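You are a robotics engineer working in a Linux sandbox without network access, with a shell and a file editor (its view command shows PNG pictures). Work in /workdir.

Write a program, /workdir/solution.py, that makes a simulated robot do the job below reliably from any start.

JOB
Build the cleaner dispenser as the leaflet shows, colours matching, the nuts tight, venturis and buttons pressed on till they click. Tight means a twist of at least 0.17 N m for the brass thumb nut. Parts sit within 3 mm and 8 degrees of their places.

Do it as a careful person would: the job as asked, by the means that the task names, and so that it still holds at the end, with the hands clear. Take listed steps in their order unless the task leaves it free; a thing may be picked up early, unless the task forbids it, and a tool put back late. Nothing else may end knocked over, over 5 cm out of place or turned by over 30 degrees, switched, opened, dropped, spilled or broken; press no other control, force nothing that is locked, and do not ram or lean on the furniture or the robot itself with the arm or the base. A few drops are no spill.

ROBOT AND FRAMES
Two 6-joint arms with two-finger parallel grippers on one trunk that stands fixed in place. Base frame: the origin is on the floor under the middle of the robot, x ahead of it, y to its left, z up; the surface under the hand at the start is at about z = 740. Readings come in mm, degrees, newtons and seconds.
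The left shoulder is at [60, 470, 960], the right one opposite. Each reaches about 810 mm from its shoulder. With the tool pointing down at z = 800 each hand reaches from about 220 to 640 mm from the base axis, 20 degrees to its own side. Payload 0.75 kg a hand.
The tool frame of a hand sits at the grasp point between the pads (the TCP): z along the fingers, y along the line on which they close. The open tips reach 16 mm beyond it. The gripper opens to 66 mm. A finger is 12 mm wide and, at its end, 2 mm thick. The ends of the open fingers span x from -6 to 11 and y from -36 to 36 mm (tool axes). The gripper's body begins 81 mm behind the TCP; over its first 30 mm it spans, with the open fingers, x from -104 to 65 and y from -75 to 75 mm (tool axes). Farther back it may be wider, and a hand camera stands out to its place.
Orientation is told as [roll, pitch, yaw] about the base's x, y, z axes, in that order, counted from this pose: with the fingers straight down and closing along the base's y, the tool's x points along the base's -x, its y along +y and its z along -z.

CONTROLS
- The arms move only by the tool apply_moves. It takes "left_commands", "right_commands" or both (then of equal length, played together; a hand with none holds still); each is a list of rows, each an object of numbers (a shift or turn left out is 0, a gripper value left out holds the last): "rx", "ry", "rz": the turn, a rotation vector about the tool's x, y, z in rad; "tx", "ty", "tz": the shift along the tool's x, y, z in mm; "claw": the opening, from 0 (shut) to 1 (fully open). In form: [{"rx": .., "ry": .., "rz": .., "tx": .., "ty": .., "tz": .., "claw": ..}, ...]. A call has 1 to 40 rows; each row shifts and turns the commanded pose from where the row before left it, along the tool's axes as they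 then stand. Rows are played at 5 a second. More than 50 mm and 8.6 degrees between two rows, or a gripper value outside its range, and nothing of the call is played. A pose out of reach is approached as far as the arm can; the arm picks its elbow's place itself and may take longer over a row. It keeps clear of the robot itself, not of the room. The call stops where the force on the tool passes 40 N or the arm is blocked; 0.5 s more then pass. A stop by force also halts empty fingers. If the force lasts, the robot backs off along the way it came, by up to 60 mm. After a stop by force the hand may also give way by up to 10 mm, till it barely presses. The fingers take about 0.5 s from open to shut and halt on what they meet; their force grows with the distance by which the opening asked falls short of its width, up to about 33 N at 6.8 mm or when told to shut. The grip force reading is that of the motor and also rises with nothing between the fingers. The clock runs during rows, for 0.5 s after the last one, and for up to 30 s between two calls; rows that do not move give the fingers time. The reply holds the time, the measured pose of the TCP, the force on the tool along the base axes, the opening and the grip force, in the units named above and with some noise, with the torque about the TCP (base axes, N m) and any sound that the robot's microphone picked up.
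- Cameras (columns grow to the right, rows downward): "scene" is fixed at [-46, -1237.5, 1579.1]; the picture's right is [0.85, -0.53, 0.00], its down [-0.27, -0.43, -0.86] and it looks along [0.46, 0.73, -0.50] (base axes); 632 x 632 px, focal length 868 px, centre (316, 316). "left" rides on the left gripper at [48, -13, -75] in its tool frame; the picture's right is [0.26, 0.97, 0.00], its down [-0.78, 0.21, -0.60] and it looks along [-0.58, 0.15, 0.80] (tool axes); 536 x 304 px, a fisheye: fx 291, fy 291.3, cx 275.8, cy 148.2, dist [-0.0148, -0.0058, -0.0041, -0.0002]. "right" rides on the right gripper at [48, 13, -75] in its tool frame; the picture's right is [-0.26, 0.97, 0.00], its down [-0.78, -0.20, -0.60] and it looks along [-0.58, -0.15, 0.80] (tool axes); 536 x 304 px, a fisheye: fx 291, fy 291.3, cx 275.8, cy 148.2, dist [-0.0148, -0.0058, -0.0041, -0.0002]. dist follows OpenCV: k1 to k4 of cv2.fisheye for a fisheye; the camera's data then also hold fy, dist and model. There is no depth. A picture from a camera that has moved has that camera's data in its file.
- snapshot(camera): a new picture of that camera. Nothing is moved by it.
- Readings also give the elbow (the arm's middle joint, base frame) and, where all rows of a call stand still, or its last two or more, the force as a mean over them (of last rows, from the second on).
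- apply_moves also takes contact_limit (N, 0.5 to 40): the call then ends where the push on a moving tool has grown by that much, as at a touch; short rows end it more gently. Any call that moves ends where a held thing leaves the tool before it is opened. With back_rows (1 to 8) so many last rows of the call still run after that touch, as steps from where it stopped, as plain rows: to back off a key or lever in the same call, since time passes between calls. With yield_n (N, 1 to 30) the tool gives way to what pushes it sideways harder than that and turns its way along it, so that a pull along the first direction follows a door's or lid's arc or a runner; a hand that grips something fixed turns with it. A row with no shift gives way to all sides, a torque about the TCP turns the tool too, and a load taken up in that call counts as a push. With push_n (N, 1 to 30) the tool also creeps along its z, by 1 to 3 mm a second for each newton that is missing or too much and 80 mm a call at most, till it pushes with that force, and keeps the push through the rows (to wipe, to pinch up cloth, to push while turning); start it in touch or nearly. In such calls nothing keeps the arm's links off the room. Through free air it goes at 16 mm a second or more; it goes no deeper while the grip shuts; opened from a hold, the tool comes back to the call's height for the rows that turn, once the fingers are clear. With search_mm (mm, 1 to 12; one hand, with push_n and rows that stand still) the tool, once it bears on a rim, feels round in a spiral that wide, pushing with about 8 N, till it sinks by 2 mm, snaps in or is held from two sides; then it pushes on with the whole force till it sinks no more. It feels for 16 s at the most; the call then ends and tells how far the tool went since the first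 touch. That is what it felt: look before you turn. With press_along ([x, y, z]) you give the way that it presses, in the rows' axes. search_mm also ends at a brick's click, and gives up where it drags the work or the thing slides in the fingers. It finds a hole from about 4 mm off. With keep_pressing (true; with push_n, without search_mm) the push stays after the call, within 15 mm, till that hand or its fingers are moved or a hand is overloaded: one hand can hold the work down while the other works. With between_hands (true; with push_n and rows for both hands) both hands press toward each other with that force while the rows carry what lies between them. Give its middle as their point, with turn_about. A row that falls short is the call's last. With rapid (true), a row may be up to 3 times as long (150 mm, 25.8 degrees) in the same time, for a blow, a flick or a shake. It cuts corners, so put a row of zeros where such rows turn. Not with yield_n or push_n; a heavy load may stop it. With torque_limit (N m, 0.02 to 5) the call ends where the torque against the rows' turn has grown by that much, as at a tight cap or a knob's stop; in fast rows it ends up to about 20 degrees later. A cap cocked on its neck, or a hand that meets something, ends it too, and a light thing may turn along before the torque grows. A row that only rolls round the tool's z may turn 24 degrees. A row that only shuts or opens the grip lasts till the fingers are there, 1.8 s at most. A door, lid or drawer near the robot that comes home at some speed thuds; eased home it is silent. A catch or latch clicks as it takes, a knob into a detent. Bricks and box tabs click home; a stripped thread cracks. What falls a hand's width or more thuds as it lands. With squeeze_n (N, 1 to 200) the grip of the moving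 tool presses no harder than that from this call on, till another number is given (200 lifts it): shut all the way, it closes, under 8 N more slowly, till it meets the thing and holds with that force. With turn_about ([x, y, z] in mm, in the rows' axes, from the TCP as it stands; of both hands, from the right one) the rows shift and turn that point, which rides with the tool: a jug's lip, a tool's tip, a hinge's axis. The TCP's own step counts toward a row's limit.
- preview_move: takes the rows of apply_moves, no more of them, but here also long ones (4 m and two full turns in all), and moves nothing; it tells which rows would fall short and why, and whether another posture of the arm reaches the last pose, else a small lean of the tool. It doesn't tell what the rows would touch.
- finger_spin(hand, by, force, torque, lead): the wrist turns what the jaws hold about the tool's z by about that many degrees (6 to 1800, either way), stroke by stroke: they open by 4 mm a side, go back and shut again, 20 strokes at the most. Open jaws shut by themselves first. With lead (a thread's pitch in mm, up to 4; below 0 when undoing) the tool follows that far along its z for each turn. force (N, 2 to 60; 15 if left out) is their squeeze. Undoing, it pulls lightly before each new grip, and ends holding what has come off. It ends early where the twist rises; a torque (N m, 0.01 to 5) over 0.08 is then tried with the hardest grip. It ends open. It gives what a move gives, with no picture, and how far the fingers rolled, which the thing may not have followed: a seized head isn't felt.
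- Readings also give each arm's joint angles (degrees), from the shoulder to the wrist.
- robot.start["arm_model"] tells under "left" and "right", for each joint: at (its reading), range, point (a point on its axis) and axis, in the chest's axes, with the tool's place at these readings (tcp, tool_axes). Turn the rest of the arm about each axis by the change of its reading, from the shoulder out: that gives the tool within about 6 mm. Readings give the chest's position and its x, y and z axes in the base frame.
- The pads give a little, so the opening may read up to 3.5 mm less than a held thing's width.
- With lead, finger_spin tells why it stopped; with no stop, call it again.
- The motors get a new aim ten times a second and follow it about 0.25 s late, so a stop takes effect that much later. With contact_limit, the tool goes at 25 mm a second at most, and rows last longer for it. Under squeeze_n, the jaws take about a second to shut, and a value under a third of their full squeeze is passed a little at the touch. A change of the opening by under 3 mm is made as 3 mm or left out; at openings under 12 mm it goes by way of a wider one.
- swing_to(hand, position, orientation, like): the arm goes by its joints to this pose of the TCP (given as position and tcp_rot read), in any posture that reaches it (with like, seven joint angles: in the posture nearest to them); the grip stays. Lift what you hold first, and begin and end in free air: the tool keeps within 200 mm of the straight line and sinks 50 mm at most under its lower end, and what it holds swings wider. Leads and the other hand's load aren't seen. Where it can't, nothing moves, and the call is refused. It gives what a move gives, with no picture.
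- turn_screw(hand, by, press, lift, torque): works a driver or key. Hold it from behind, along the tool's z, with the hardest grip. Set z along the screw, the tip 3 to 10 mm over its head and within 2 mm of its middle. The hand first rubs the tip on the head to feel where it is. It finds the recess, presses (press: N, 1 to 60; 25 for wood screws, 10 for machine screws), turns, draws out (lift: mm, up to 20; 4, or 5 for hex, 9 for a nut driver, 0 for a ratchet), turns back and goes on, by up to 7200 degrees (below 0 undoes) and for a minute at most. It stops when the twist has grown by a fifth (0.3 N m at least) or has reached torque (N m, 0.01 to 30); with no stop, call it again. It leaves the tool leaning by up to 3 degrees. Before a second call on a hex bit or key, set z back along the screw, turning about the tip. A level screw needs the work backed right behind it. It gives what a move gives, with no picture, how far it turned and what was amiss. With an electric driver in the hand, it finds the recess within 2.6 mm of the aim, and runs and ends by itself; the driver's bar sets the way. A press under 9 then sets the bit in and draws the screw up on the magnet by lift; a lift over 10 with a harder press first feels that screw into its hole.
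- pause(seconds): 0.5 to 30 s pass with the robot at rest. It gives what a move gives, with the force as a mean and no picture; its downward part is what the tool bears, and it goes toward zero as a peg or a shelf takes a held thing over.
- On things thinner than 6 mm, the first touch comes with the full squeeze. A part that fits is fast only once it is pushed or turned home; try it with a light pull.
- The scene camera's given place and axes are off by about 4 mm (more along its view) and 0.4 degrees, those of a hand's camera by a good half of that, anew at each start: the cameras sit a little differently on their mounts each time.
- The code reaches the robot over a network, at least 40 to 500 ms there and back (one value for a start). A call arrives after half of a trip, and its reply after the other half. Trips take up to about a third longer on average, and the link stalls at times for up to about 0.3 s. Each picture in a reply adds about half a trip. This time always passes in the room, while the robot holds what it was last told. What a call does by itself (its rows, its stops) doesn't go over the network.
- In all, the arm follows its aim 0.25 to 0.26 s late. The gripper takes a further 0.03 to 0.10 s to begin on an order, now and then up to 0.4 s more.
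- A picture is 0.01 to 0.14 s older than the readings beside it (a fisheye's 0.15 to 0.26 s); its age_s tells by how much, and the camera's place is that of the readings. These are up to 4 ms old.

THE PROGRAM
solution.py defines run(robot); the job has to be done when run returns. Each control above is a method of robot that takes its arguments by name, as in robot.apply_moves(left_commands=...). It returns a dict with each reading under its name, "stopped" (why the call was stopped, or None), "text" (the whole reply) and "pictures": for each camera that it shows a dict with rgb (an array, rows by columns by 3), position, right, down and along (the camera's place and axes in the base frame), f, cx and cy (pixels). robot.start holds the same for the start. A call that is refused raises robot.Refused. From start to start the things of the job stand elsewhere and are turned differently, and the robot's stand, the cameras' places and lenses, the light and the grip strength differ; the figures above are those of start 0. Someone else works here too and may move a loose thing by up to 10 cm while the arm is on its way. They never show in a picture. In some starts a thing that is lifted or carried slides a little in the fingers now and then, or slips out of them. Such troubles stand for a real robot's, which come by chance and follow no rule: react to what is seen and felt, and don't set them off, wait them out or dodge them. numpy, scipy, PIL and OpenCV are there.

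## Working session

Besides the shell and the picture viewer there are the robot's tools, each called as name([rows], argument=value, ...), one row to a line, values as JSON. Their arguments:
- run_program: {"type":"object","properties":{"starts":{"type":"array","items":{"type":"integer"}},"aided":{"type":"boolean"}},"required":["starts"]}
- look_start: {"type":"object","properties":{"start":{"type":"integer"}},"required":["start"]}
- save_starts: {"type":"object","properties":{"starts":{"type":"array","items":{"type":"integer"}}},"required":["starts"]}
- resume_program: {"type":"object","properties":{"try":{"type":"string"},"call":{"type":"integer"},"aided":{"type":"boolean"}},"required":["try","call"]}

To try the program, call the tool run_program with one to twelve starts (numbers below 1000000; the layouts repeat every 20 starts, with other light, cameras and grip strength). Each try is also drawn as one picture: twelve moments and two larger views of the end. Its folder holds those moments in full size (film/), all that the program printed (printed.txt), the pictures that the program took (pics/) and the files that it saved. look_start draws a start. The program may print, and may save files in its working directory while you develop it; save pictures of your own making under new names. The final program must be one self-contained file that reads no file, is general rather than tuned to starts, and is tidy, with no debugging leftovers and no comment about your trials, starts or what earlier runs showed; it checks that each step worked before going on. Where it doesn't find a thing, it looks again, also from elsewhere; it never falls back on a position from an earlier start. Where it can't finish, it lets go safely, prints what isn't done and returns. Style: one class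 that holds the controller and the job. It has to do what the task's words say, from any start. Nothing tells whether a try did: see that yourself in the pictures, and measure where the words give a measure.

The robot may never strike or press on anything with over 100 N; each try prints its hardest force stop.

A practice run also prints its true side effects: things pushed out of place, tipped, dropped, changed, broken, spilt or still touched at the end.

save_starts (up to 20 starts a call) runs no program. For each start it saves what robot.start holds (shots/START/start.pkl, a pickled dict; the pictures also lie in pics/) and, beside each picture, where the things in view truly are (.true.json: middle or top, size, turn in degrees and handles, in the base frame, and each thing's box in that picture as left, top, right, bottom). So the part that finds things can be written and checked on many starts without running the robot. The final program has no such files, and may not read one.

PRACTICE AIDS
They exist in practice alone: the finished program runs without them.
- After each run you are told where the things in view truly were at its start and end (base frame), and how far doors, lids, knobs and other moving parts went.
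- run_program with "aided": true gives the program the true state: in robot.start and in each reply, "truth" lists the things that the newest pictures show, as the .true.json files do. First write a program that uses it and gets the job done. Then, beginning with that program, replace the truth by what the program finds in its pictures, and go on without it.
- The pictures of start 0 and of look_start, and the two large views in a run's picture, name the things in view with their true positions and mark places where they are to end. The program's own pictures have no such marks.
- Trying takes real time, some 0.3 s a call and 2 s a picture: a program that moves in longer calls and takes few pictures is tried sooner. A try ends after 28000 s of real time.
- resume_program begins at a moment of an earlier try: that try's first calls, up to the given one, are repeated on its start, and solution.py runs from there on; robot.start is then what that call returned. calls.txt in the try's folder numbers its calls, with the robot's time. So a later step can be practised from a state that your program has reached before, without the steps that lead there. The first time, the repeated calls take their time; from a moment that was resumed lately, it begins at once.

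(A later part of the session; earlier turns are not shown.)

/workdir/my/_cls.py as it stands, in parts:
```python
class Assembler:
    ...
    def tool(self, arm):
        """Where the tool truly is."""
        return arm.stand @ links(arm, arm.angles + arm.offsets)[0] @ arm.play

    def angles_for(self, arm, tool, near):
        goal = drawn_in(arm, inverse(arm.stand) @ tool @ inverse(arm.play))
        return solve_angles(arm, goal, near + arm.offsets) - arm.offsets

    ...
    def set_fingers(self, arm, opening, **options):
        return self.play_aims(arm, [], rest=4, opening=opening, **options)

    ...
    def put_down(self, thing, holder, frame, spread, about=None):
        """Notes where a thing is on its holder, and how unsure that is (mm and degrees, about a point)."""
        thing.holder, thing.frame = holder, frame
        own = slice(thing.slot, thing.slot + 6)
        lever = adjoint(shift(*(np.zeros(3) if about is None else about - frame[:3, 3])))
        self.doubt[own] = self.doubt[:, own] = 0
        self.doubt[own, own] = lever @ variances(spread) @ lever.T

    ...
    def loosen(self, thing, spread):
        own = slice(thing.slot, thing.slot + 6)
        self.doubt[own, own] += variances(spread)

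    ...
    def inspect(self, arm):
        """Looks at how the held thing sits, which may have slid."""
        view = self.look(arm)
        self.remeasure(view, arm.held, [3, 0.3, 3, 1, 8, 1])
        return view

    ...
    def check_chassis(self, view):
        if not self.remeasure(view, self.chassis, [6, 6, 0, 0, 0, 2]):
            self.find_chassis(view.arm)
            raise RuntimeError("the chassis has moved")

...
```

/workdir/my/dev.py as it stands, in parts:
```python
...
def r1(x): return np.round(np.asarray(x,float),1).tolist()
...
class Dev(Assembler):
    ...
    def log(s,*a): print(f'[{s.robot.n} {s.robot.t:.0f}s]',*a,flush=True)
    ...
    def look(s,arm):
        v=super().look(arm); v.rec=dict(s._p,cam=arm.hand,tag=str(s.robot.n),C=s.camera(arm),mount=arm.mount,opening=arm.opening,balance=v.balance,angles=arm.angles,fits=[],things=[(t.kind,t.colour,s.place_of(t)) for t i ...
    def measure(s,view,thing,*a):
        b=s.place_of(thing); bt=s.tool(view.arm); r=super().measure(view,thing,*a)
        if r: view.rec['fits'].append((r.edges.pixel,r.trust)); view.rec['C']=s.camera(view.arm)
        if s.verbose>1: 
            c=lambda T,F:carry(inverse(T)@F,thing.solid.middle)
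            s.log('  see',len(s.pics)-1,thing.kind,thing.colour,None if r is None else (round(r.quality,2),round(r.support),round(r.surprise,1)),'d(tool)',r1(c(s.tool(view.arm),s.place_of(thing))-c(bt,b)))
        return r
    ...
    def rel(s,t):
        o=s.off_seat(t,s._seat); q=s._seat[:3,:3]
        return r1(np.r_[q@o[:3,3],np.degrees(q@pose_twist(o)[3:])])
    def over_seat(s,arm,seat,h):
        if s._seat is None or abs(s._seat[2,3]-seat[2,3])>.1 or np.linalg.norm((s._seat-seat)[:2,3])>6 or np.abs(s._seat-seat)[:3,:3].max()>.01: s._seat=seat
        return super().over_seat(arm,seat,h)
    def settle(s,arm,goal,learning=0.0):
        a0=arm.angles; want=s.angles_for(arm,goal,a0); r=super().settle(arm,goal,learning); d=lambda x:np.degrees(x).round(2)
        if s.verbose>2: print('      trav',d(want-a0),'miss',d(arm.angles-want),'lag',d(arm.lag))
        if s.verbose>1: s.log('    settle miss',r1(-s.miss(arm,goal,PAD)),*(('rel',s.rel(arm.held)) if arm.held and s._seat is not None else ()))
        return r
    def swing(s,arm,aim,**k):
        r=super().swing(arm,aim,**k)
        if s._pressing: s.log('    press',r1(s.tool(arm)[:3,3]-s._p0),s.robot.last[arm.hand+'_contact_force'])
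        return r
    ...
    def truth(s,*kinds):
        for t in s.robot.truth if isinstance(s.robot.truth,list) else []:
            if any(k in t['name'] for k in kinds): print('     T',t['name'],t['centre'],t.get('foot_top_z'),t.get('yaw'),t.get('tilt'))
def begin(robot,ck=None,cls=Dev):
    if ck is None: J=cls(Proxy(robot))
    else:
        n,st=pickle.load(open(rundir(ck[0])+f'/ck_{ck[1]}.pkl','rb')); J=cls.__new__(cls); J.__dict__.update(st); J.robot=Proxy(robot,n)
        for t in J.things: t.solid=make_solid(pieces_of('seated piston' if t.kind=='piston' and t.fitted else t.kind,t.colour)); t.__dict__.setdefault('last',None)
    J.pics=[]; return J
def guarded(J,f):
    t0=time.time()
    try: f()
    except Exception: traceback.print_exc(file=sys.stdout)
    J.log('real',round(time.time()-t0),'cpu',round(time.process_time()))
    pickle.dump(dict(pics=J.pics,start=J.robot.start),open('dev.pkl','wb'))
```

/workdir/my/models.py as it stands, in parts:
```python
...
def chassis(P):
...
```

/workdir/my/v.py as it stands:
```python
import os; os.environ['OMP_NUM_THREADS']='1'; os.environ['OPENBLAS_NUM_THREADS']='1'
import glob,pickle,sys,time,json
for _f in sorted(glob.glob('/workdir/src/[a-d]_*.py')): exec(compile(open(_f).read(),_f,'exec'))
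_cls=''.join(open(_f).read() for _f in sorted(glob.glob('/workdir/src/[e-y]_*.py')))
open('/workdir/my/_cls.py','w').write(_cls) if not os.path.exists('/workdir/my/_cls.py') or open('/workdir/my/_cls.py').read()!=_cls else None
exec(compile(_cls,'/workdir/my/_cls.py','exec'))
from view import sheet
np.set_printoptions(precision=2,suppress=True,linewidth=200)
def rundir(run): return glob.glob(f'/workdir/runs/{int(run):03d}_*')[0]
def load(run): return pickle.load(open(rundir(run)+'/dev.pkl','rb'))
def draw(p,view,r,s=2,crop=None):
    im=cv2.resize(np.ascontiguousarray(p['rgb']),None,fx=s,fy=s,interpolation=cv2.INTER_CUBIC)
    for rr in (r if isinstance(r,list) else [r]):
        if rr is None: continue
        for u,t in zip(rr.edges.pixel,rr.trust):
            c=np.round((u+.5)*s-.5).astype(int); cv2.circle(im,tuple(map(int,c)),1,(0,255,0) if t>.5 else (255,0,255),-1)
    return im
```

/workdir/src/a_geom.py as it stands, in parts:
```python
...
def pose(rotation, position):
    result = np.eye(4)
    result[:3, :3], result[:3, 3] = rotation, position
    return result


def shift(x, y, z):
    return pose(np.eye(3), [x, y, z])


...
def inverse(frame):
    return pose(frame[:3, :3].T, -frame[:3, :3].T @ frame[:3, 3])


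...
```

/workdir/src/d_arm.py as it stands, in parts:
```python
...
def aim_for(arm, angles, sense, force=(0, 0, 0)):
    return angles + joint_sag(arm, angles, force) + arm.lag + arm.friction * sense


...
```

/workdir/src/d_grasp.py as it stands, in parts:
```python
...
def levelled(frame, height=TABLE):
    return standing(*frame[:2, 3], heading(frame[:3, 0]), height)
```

resume_program(try="029_start4", call=451, aided=true)

```text
start 4: the program ran to its end; ended at 1065 s after 33 calls; force stops 0; side effects: mix piston green is still touched; mix nut is still touched; picture: runs/030_start4/film.png
truly, at the start (base frame, mm): dispenser chassis middle [520.0, -13.0, 771.0], turned -81.0 degrees; red piston middle [558.0, 241.0, 770.0], turned 121.0 degrees; yellow metering tip middle [705.0, 256.0, 758.0], turned 99.0 degrees; return spring middle [463.0, -244.0, 751.0], turned 70.0 degrees; blue piston middle [611.0, 349.0, 770.0], turned 93.0 degrees; purple metering tip middle [693.0, 335.0, 758.0], turned 99.0 degrees; return spring middle [376.0, -225.0, 751.0], turned 54.0 degrees; green piston middle [618.0, 216.0, 770.0], turned 65.0 degrees; orange metering tip middle [699.0, 296.0, 758.0], turned 99.0 degrees; return spring middle [384.0, -339.0, 751.0], turned 129.0 degrees; valve cover middle [693.0, -371.0, 747.0], turned -82.0 degrees; venturi middle [359.0, 134.0, 756.0], turned -51.0 degrees; red push button middle [510.0, -384.0, 749.0], turned 101.0 degrees; venturi middle [462.0, 236.0, 756.0], turned -111.0 degrees; blue push button middle [597.0, -285.0, 749.0], turned 76.0 degrees; venturi middle [503.0, 306.0, 756.0], turned -84.0 degrees
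truly, at the end (base frame, mm): dispenser chassis middle [293.0, -63.0, 771.0], turned -85.0 degrees; yellow metering tip middle [277.0, -4.0, 785.0], turned 44.0 degrees; return spring middle [463.0, -244.0, 751.0], turned 70.0 degrees; blue piston middle [339.0, -67.0, 790.0], turned 38.0 degrees; purple metering tip middle [283.0, -72.0, 785.0], turned 30.0 degrees; return spring middle [362.0, -269.0, 751.0], turned 54.0 degrees; green piston middle [345.0, -134.0, 790.0], turned 43.0 degrees; orange metering tip middle [289.0, -139.0, 785.0], turned 44.0 degrees; return spring middle [384.0, -339.0, 751.0], turned 129.0 degrees; valve cover middle [339.0, -68.0, 779.0], turned -85.0 degrees; venturi middle [282.0, -140.0, 764.0], turned -85.0 degrees; red push button middle [510.0, -384.0, 749.0], turned 101.0 degrees; venturi middle [270.0, -5.0, 764.0], turned -85.0 degrees; blue push button middle [525.0, -281.0, 749.0], turned 76.0 degrees; venturi middle [276.0, -72.0, 764.0], turned -84.0 degrees; green push button middle [433.0, -287.0, 749.0], turned 84.0 degrees
.7, 5.3, 51.0, 169.6]
right_elbow: [194.0, -330.0, 1196.0]
chest position: [0.0, 0.3, 960.0]
chest axes: [[1.0, 0.0, 0.0001], [0.0, 1.0, -0.0001], [-0.0001, 0.0001, 1.0]]
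fingers rolled: 0.0
strokes: 0
stopped: the jaws are shut, and hold nothing
{'stopped': 'the jaws are shut, and hold nothing', 'time': 1061.1, 'right_position': [341.0, -155.9, 804.6], 'right_tcp_rot': [-4.2, -0.4, -126.8], 'right_contact_force': [-5.5, 0.9, 3.7], 'right_mean force': [-5.55, 1.55, 3.96], 'right_torque': [0.03, -0.15, 0.0], 'right_gripper_width': 0.0, 'right_gripper_force': 4.8, 'right_joint angles': [46.2, 28.2, 0.0, 101.7, 5.3, 51.0, 169.6], 'right_elbow': [194.0, -330.0, 1196.0], 'chest position': [0.0, 0.3, 960.0], 'chest axes': [[1.0, 0.0, 0.0001], [0.0, 1.0, -0.0001], [-0.0001, 0.0001, 1.0]], 'fingers rolled': 0.0, 'strokes': 0}
[482 1061s] tool [4.4, 21.4, 18.4]
[483 1064s] finger_spin | the jaws are shut, and hold nothing | fingers rolled: 0.0 / stopped: the jaws are shut, and hold nothing
time: 1064.1
left_position: [312.1, 435.9, 949.2]
left_tcp_rot: [1.4, 2.0, -18.0]
left_contact_force: [0.7, -0.3, 0.9]
left_mean force: [-0.06, -0.16, 0.34]
left_torque: [0.04, 0.02, -0.02]
left_gripper_width: 65.6
left_gripper_force: 0.1
left_joint angles: [9.0, -14.2, 0.0, 127.1, -1.9, 68.9, -8.3]
left_elbow: [43.9, 472.0, 1265.0]
right_position: [341.1, -155.9, 804.6]
right_tcp_rot: [-4.2, -0.4, -126.8]
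right_contact_force: [-5.1, 1.2, 4.9]
right_mean force: [-5.31, 1.64, 4.08]
right_torque: [0.03, -0.11, 0.02]
right_gripper_width: 0.0
right_gripper_force: 4.6
right_joint angles: [46.2, 28.2, 0.0, 101.7, 5.3, 51.1, 169.6]
right_elbow: [194.0, -330.0, 1196.0]
chest position: [0.0, 0.3, 960.0]
chest axes: [[1.0, 0.0, 0.0001], [0.0, 1.0, -0.0001], [-0.0001, 0.0001, 1.0]]
fingers rolled: 0.0
strokes: 0
stopped: the jaws are shut, and hold nothing
{'stopped': 'the jaws are shut, and hold nothing', 'time': 1064.1, 'right_position': [341.1, -155.9, 804.6], 'right_tcp_rot': [-4.2, -0.4, -126.8], 'right_contact_force': [-5.1, 1.2, 4.9], 'right_mean force': [-5.31, 1.64, 4.08], 'right_torque': [0.03, -0.11, 0.02], 'right_gripper_width': 0.0, 'right_gripper_force': 4.6, 'right_joint angles': [46.2, 28.2, 0.0, 101.7, 5.3, 51.1, 169.6], 'right_elbow': [194.0, -330.0, 1196.0], 'chest position': [0.0, 0.3, 960.0], 'chest axes': [[1.0, 0.0, 0.0001], [0.0, 1.0, -0.0001], [-0.0001, 0.0001, 1.0]], 'fingers rolled': 0.0, 'strokes': 0}
[484 1064s] tool [4.5, 21.3, 18.4]
[484 1064s] real 339 cpu 5
```

```bash
cd /workdir; grep -v "^left_\|^chest\|^{\|right_elbow\|right_mean\|right_contact\|^time" runs/030_start4/printed.txt | head -70 | cut -c1-230; tail -16 runs/030_start4/calls.txt; cd my; python3 view.py 30 "[1,2,3,4,5,6]" 3 1.0
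```

```text
[451 0s] pick right nut brass [560.0, -448.0, 740.0, -14.8, 0.0] tilt 0 w 24 cost 1.6
[454 820s]     settle miss [0.8, -0.2, 1.1]
[455 820s]   see 0 nut brass (0.66, 49, 0.0) d(tool) [0.2, -0.0, -0.0]
[458 825s]     settle miss [0.2, -0.3, 0.5]
[459 827s]   held 23.8 pt [0.2, 0.0, 12.5]
[459 827s] CHECKPOINT nut_held
[462 834s]     settle miss [-0.7, -0.8, -1.9] rel [0.7, -0.8, 24.0, 2.5, 2.0, -0.2]
[463 834s]   see 1 nut brass (0.46, 35, 0.6) d(tool) [0.1, 0.0, -0.6]
[463 834s]   see 1 chassis steel (0.59, 279, 1.6) d(tool) [-0.1, -0.1, -0.2]
[466 840s]     settle miss [-0.3, -0.2, -1.1] rel [0.2, -0.4, 18.8, 1.6, 1.6, 0.2]
[469 843s]     settle miss [0.3, -0.3, -0.3] rel [0.4, 0.3, 19.7, 2.2, 1.5, 0.2]
[471 846s]     settle miss [-0.5, 0.0, -0.2] rel [-0.1, -0.5, 10.8, 1.0, 1.1, -0.1]
[472 846s]   see 2 nut brass (0.51, 38, 0.5) d(tool) [0.1, 0.1, -0.2]
[472 846s]   see 2 chassis steel (0.55, 241, 1.7) d(tool) [0.3, 0.1, -0.0]
[472 846s] [-0.2, -0.4, 11.1, 1.0, 1.0, -0.1]
[472 846s] CHECKPOINT nut_on
[473 916s] finger_spin | None | fingers rolled: 209.0
right_position: [351.5, -175.2, 803.5]
right_tcp_rot: [-2.3, 0.5, -132.4]
right_torque: [-0.08, 0.04, -0.02]
right_gripper_width: 66.0
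right_gripper_force: 0.1
right_joint angles: [44.2, 26.7, 0.0, 104.7, 3.1, 48.2, 174.5]
fingers rolled: 209.0
strokes: 4
[474 916s] tool [1.8, -0.3, 17.6]
[475 990s] finger_spin | None | fingers rolled: 3.0
right_position: [351.9, -171.7, 802.8]
right_tcp_rot: [-3.9, 0.4, -135.1]
right_torque: [0.07, -0.04, -0.11]
right_gripper_width: 65.6
right_gripper_force: 0.1
right_joint angles: [43.8, 27.2, 0.0, 104.0, 5.2, 48.6, 175.3]
fingers rolled: 3.0
strokes: 3
[476 990s] tool [3.9, 2.2, 16.7]
[477 1055s] finger_spin | the grip shut on nothing | fingers rolled: 1.0 / stopped: the grip shut on nothing
right_position: [348.1, -157.8, 803.4]
right_tcp_rot: [-3.7, 0.3, -127.2]
right_torque: [0.03, -0.13, 0.27]
right_gripper_width: 43.0
right_gripper_force: 12.4
right_joint angles: [45.6, 28.5, 0.0, 101.5, 4.8, 50.3, 169.6]
fingers rolled: 1.0
strokes: 1
stopped: the grip shut on nothing
[478 1055s] tool [9.1, 15.8, 17.3]
[479 1058s] finger_spin | the jaws are shut, and hold nothing | fingers rolled: 0.0 / stopped: the jaws are shut, and hold nothing
right_position: [341.0, -156.0, 804.7]
right_tcp_rot: [-4.2, -0.4, -126.8]
right_torque: [-0.01, -0.08, 0.01]
right_gripper_width: 0.0
right_gripper_force: 4.3
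right_joint angles: [46.3, 28.2, 0.0, 101.8, 5.3, 51.0, 169.6]
fingers rolled: 0.0
strokes: 0
stopped: the jaws are shut, and hold nothing
[480 1058s] tool [4.3, 21.3, 18.5]
[481 1061s] finger_spin | the jaws are shut, and hold nothing | fingers rolled: 0.0 / stopped: the jaws are shut, and hold nothing
right_position: [341.0, -155.9, 804.6]
right_tcp_rot: [-4.2, -0.4, -126.8]
right_torque: [0.03, -0.15, 0.0]
right_gripper_width: 0.0
right_gripper_force: 4.8
right_joint angles: [46.2, 28.2, 0.0, 101.7, 5.3, 51.0, 169.6]
fingers rolled: 0.0
strokes: 0
stopped: the jaws are shut, and hold nothing
[482 1061s] tool [4.4, 21.4, 18.4]
[483 1064s] finger_spin | the jaws are shut, and hold nothing | fingers rolled: 0.0 / stopped: the jaws are shut, and hold nothing
469 843.1 s pause
470 844.2 s swing_to
471 845.6 s pause
472 845.9 s snapshot
473 916.4 s finger_spin
474 916.7 s snapshot
475 990.2 s finger_spin
476 990.6 s snapshot
477 1055.3 s finger_spin
478 1055.6 s snapshot
479 1058.2 s finger_spin
480 1058.5 s snapshot
481 1061.1 s finger_spin
482 1061.5 s snapshot
483 1064.1 s finger_spin
484 1064.4 s snapshot
```

View /workdir/my/a.png

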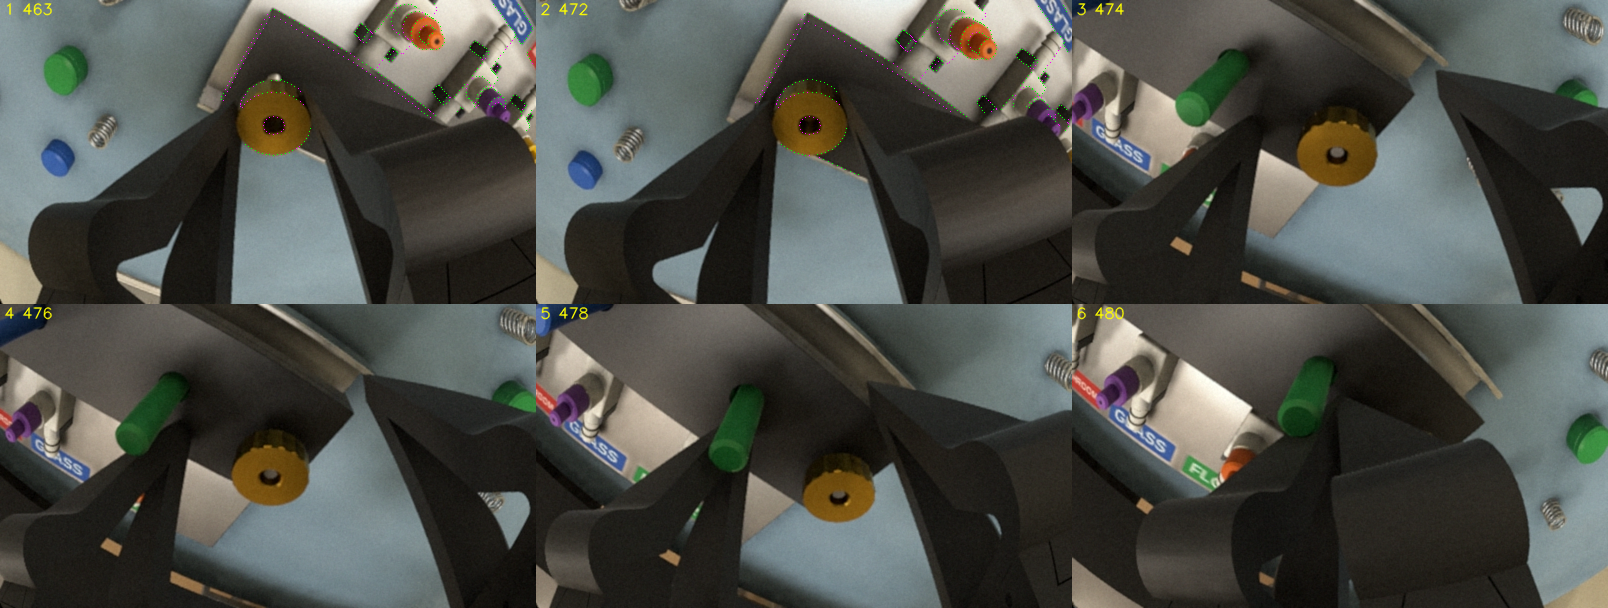

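```bash
cd /workdir
cat > solution.py <<'E'
import sys; sys.path.insert(0,'/workdir/my')
from dev import *
def run(robot):
    J=begin(robot,(30,'nut_on')); J.verbose=2
    def f():
        arm=J.right; t=arm.held; seat=J._seat; print(np.degrees(arm.limits),np.degrees(arm.angles))
        for h in (5,0,-3):
            J.settle(arm,J.over_seat(arm,seat,h))
        J.check_chassis(J.inspect(arm)); J.log(J.rel(t))
        def state(tag):
            L=J.robot.last; J.log(tag,'roll',r1(np.degrees(arm.angles[5])),'lead',np.degrees(arm.aim-arm.angles)[5].round(2),'tool',r1((inverse(J.chassis.frame@shift(110,47,46))@J.tool(arm))[:3,3]),L['right_torque'],L['right_contact_force'],arm.opening,L['right_gripper_force'])
        def roll(deg,force=0):
            a=base.copy(); a[5]=np.radians(deg); J.swing(arm,aim_for(arm,a,0,(0,0,-force))); state('roll')
        base=J.angles_for(arm,J.over_seat(arm,seat,J.rel(t)[2]),arm.angles); base=J.angles_for(arm,levelled(J.tool(arm),J.tool(arm)[2,3])@pose(np.diag([1.,-1,-1]),[0,0,0]),arm.angles)
        J.set_fingers(arm,0,squeeze_n=10); state('grip')
        for d in np.arange(np.degrees(arm.angles[5])+50,165,50): roll(d,3)
        for k in range(4):
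            J.set_fingers(arm,32); roll(-150)
            v=J.look(arm)
            if k==0: arm.held=None; J.put_down(t,J.chassis,seat@shift(0,0,3),[.3,.3,3,.3,.3,.1])
            J.measure(v,J.chassis); J.loosen(t,[0,0,1,0,0,0]); J.measure(v,t); J.log('nut',J.rel(t))
            J.set_fingers(arm,0); state('grip')
            for d in range(-100,151,50):
                roll(d,3)
                if np.degrees(arm.aim-arm.angles)[5]>2.5: J.set_fingers(arm,32); v=J.look(arm);J.measure(v,J.chassis); J.loosen(t,[0,0,1,0,0,0]); J.measure(v,t); J.log('nut',J.rel(t)); return
    guarded(J,f)
E
python3 - <<'E'
import pickle,sys
sys.path.insert(0,'/workdir/my')
from dev import *
n,st=pickle.load(open('/workdir/runs/030_start4/ck_nut_on.pkl','rb')); print(st['_seat'], np.degrees(st['right'].limits), np.degrees(st['right'].angles), st['right'].axes)
E
```

```text
[[ -0.5   -0.87   0.   110.  ]
 [  0.87  -0.5    0.    47.  ]
 [ -0.    -0.     1.    46.  ]
 [  0.     0.     0.     1.  ]] [[-175.  175.]
 [-104.   70.]
 [   2.  178.]
 [-175.  175.]
 [-105.  126.]
 [-175.  175.]] [ 44.28  24.45 105.02   3.14  49.91  -1.98] [[ 0.    0.    1.  ]
 [-0.87  0.5   0.  ]
 [-0.87  0.5   0.  ]
 [ 0.49  0.87  0.07]
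 [-0.87  0.5   0.  ]
 [-0.01 -0.02 -1.  ]]
```

resume_program(try="030_start4", call=472, aided=true)

```text
start 4: the program ran to its end; ended at 985 s after 82 calls; force stops 0; side effects: mix nut is still touched; picture: runs/031_start4/film.png
truly, at the start (base frame, mm): dispenser chassis middle [520.0, -13.0, 771.0], turned -81.0 degrees; red piston middle [558.0, 241.0, 770.0], turned 121.0 degrees; yellow metering tip middle [705.0, 256.0, 758.0], turned 99.0 degrees; return spring middle [463.0, -244.0, 751.0], turned 70.0 degrees; blue piston middle [611.0, 349.0, 770.0], turned 93.0 degrees; purple metering tip middle [693.0, 335.0, 758.0], turned 99.0 degrees; return spring middle [376.0, -225.0, 751.0], turned 54.0 degrees; green piston middle [618.0, 216.0, 770.0], turned 65.0 degrees; orange metering tip middle [699.0, 296.0, 758.0], turned 99.0 degrees; return spring middle [384.0, -339.0, 751.0], turned 129.0 degrees; valve cover middle [693.0, -371.0, 747.0], turned -82.0 degrees; venturi middle [359.0, 134.0, 756.0], turned -51.0 degrees; red push button middle [510.0, -384.0, 749.0], turned 101.0 degrees; venturi middle [462.0, 236.0, 756.0], turned -111.0 degrees; blue push button middle [597.0, -285.0, 749.0], turned 76.0 degrees; venturi middle [503.0, 306.0, 756.0], turned -84.0 degrees
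truly, at the end (base frame, mm): dispenser chassis middle [292.0, -61.0, 771.0], turned -85.0 degrees; yellow metering tip middle [275.0, -2.0, 785.0], turned 44.0 degrees; return spring middle [463.0, -244.0, 751.0], turned 70.0 degrees; blue piston middle [338.0, -64.0, 790.0], turned 37.0 degrees; purple metering tip middle [282.0, -70.0, 785.0], turned 30.0 degrees; return spring middle [362.0, -269.0, 751.0], turned 54.0 degrees; green piston middle [344.0, -132.0, 790.0], turned 26.0 degrees; orange metering tip middle [288.0, -137.0, 785.0], turned 44.0 degrees; return spring middle [384.0, -339.0, 751.0], turned 129.0 degrees; valve cover middle [338.0, -64.0, 778.0], turned -85.0 degrees; venturi middle [282.0, -138.0, 764.0], turned -84.0 degrees; red push button middle [510.0, -384.0, 749.0], turned 101.0 degrees; venturi middle [269.0, -3.0, 764.0], turned -84.0 degrees; blue push button middle [525.0, -281.0, 749.0], turned 76.0 degrees; venturi middle [275.0, -70.0, 764.0], turned -84.0 degrees; green push button middle [433.0, -287.0, 749.0], turned 84.0 degrees
 roll -0.5 lead 0.41 tool [-0.2, -0.7, 26.2] [0.17, -0.08, 0.07] [-0.4, 0.0, 0.5] 23.8 8.4
[516 920s] roll roll 49.3 lead 0.7 tool [0.4, -0.5, 26.4] [0.06, 0.03, 0.09] [1.3, 2.2, 0.0] 23.8 8.7
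[518 923s] roll roll 99.4 lead 0.57 tool [0.8, -0.9, 26.3] [-0.01, -0.01, 0.09] [2.4, 1.3, 0.5] 23.8 8.9
[520 926s] roll roll 149.5 lead 0.52 tool [1.3, -1.3, 26.0] [-0.05, 0.05, 0.11] [1.8, 1.7, -0.3] 23.8 8.2
[523 934s] roll roll -149.7 lead -0.33 tool [-0.3, -2.3, 27.0] [-0.05, -0.04, 0.0] [-0.5, 0.3, -1.8] 31.8 0.2
[524 934s]   see 3 chassis steel None d(tool) [0.0, 0.0, 0.0]
[524 934s]   see 3 nut brass (0.48, 51, 1.1) d(tool) [-0.4, 0.1, 0.8]
[524 934s] nut [0.2, -0.2, 6.0, -0.1, -0.0, -0.0]
[525 937s] grip roll -149.9 lead -0.12 tool [0.3, -2.1, 27.1] [-0.01, 0.17, 0.04] [0.4, 0.4, 0.0] 23.9 8.3
[527 940s] roll roll -100.5 lead 0.48 tool [-0.5, -1.9, 27.1] [0.14, -0.03, 0.07] [0.0, -1.2, -0.4] 23.9 8.4
[529 944s] roll roll -50.4 lead 0.4 tool [-0.7, -1.2, 26.9] [0.16, 0.03, 0.07] [-0.2, -0.5, 0.0] 23.9 8.6
[531 946s] roll roll -0.3 lead 0.29 tool [-0.2, -0.6, 27.0] [0.08, 0.05, 0.12] [0.7, 0.3, -0.1] 23.8 8.2
[533 950s] roll roll 49.8 lead 0.19 tool [0.7, -0.1, 26.9] [0.13, -0.06, 0.12] [0.0, -0.2, 0.6] 23.8 9.1
[535 952s] roll roll 99.4 lead 0.63 tool [1.5, -0.7, 26.8] [-0.05, 0.03, 0.13] [1.6, -0.1, 0.1] 23.8 8.7
[537 956s] roll roll 149.6 lead 0.38 tool [1.7, -1.4, 26.4] [-0.02, 0.08, 0.12] [0.0, 0.1, -0.1] 23.8 8.9
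[540 963s] roll roll -149.8 lead -0.17 tool [0.1, -1.8, 27.3] [-0.02, -0.07, -0.08] [-0.5, -0.2, -2.5] 31.8 0.0
[541 963s]   see 4 chassis steel None d(tool) [0.0, 0.0, 0.0]
[541 963s]   see 4 nut brass (0.46, 47, 1.6) d(tool) [-0.3, 0.4, 0.9]
[541 963s] nut [0.3, -0.3, 5.3, -0.1, -0.1, -0.0]
[542 967s] grip roll -149.9 lead -0.07 tool [0.3, -1.8, 27.7] [-0.02, 0.15, 0.04] [0.2, 0.7, 0.5] 23.8 9.6
[544 970s] roll roll -100.3 lead 0.31 tool [-0.1, -1.6, 27.6] [0.11, -0.01, 0.09] [-1.4, -1.5, 0.1] 23.8 9.1
[546 973s] roll roll -50.3 lead 0.31 tool [-0.3, -1.2, 27.5] [-0.03, 0.08, 0.09] [0.0, 0.2, 0.2] 23.8 9.4
[548 976s] roll roll -0.6 lead 0.52 tool [-0.1, -0.6, 27.1] [-0.01, 0.16, 0.1] [1.8, 1.6, -0.1] 23.8 9.6
[550 979s] roll roll 49.7 lead 0.26 tool [0.7, -0.4, 27.3] [0.14, -0.07, 0.07] [0.1, -0.4, -0.5] 23.8 8.8
[552 982s] roll roll 99.6 lead 0.4 tool [1.3, -0.7, 27.2] [-0.02, 0.05, 0.1] [1.1, 0.2, 0.1] 23.8 8.8
[554 985s] roll roll 149.5 lead 0.5 tool [1.4, -1.7, 27.1] [0.12, -0.02, 0.13] [-1.7, -0.6, 0.9] 23.8 8.7
[554 985s] real 336 cpu 5
```

```bash
cd /workdir; head -42 runs/031_start4/printed.txt | cut -c1-190; cd my; python3 view.py 31 "[0,1,2,3,4]" 3 1.0
```

```text
[[-175.  175.]
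 [-104.   70.]
 [   2.  178.]
 [-175.  175.]
 [-105.  126.]
 [-175.  175.]] [ 44.28  24.45 105.02   3.14  49.91  -1.98]
[474 849s]     settle miss [0.1, 0.1, 2.6] rel [-0.1, 0.1, 7.6, 0.4, 0.5, -0.1]
[476 851s]     settle miss [0.1, 0.1, 7.5] rel [-0.2, 0.2, 7.5, 0.4, 0.3, -0.1]
[478 854s]     settle miss [0.3, 0.2, 10.2] rel [-0.2, 0.4, 7.2, 0.4, 0.3, -0.1]
[479 854s]   see 0 nut brass (0.5, 36, 0.3) d(tool) [0.1, 0.0, -0.2]
[479 854s]   see 0 chassis steel (0.55, 231, 5.4) d(tool) [-0.3, -0.2, -0.0]
[479 854s] [-0.2, 0.0, 7.4, 0.4, 0.3, -0.1]
[480 857s] grip roll -1.8 lead -0.16 tool [-2.1, 1.6, 21.8] [-0.09, 0.11, 0.01] [-2.1, -2.8, 6.2] 24.5 8.7
[482 860s] roll roll 47.5 lead 0.63 tool [-0.2, -0.3, 21.7] [-0.05, -0.02, 0.12] [4.7, 6.1, -8.1] 23.8 8.4
[484 864s] roll roll 97.8 lead 0.35 tool [-0.3, -1.0, 22.3] [0.14, -0.1, 0.01] [2.7, 2.9, -7.9] 23.8 8.7
[486 867s] roll roll 147.7 lead 0.5 tool [-0.1, -1.1, 22.4] [-0.06, 0.0, 0.17] [5.6, 6.1, -8.1] 23.8 7.9
[489 875s] roll roll -149.5 lead -0.5 tool [-0.7, -1.3, 25.3] [-0.02, 0.1, -0.12] [3.2, 3.4, -2.4] 31.8 0.1
[490 875s]   see 1 chassis steel None d(tool) [0.0, 0.0, 0.0]
[490 875s]   see 1 nut brass (0.49, 50, 3.1) d(tool) [-0.6, 0.3, -4.5]
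[490 875s] nut [0.1, -0.1, 7.4, -0.0, -0.0, 0.0]
[491 878s] grip roll -149.9 lead -0.07 tool [0.6, -1.7, 25.5] [-0.03, 0.16, 0.04] [2.0, 0.9, -0.2] 23.8 9.2
[493 882s] roll roll -100.5 lead 0.51 tool [-0.1, -1.7, 25.3] [0.1, -0.04, 0.11] [-1.7, -0.6, 0.5] 23.9 8.5
[495 885s] roll roll -50.4 lead 0.32 tool [-0.4, -1.3, 25.4] [-0.02, 0.03, 0.14] [2.1, 2.5, -0.5] 23.9 8.5
[497 888s] roll roll -0.5 lead 0.48 tool [-0.0, -0.4, 25.3] [0.03, 0.08, 0.11] [2.2, 3.1, -0.3] 23.8 8.6
[499 891s] roll roll 49.6 lead 0.39 tool [0.6, -0.2, 25.3] [-0.04, 0.04, 0.12] [2.2, 1.9, 0.2] 23.8 8.7
[501 894s] roll roll 99.7 lead 0.25 tool [1.2, -0.5, 25.2] [0.11, -0.07, 0.09] [0.7, 0.7, -0.3] 23.8 8.7
[503 897s] roll roll 149.5 lead 0.46 tool [1.5, -1.6, 25.1] [0.11, -0.11, 0.11] [-1.2, -0.1, 0.1] 23.8 9.0
[506 905s] roll roll -149.2 lead -0.83 tool [0.9, -2.0, 26.1] [0.0, 0.05, -0.14] [1.4, 1.1, -2.3] 31.8 0.1
[507 905s]   see 2 chassis steel None d(tool) [0.0, 0.0, 0.0]
[507 905s]   see 2 nut brass (0.51, 54, 1.2) d(tool) [-0.4, 0.3, 0.8]
[507 905s] nut [0.2, -0.2, 6.7, -0.1, -0.0, -0.0]
[508 908s] grip roll -150.1 lead 0.13 tool [0.2, -1.8, 26.6] [-0.16, 0.02, 0.02] [1.5, 2.0, 0.1] 23.9 8.6
[510 911s] roll roll -100.6 lead 0.56 tool [0.1, -1.6, 26.3] [-0.01, 0.03, 0.14] [0.6, 1.1, 0.3] 23.9 8.6
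[512 914s] roll roll -50.1 lead 0.06 tool [-0.1, -1.2, 26.2] [0.1, -0.03, 0.08] [-0.3, -0.4, -0.1] 23.9 8.3
[514 917s] roll roll -0.5 lead 0.41 tool [-0.2, -0.7, 26.2] [0.17, -0.08, 0.07] [-0.4, 0.0, 0.5] 23.8 8.4
[516 920s] roll roll 49.3 lead 0.7 tool [0.4, -0.5, 26.4] [0.06, 0.03, 0.09] [1.3, 2.2, 0.0] 23.8 8.7
[518 923s] roll roll 99.4 lead 0.57 tool [0.8, -0.9, 26.3] [-0.01, -0.01, 0.09] [2.4, 1.3, 0.5] 23.8 8.9
[520 926s] roll roll 149.5 lead 0.52 tool [1.3, -1.3, 26.0] [-0.05, 0.05, 0.11] [1.8, 1.7, -0.3] 23.8 8.2
[523 934s] roll roll -149.7 lead -0.33 tool [-0.3, -2.3, 27.0] [-0.05, -0.04, 0.0] [-0.5, 0.3, -1.8] 31.8 0.2
[524 934s]   see 3 chassis steel None d(tool) [0.0, 0.0, 0.0]
[524 934s]   see 3 nut brass (0.48, 51, 1.1) d(tool) [-0.4, 0.1, 0.8]
[524 934s] nut [0.2, -0.2, 6.0, -0.1, -0.0, -0.0]
```

View /workdir/my/a.png

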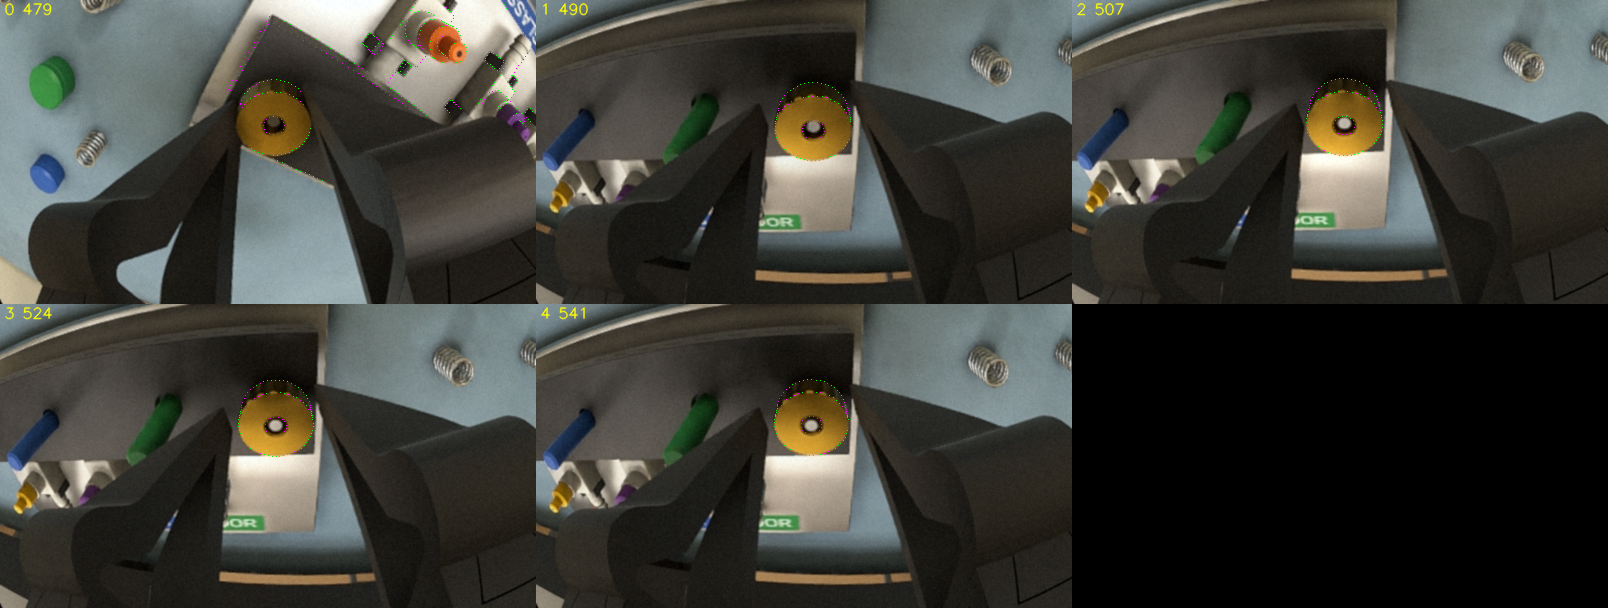

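```bash
cd /workdir; ls; wc -l src/*
```

```text
my
pics
runs
shots
solution.py
src
start0
   97 src/a_geom.py
  134 src/b_parts.py
  360 src/c_vision.py
  145 src/d_arm.py
   75 src/d_grasp.py
  129 src/e_core.py
  277 src/f_sense.py
   65 src/g_plan.py
  137 src/h_handle.py
  103 src/i_job.py
  123 src/j_fit.py
 1645 total
```

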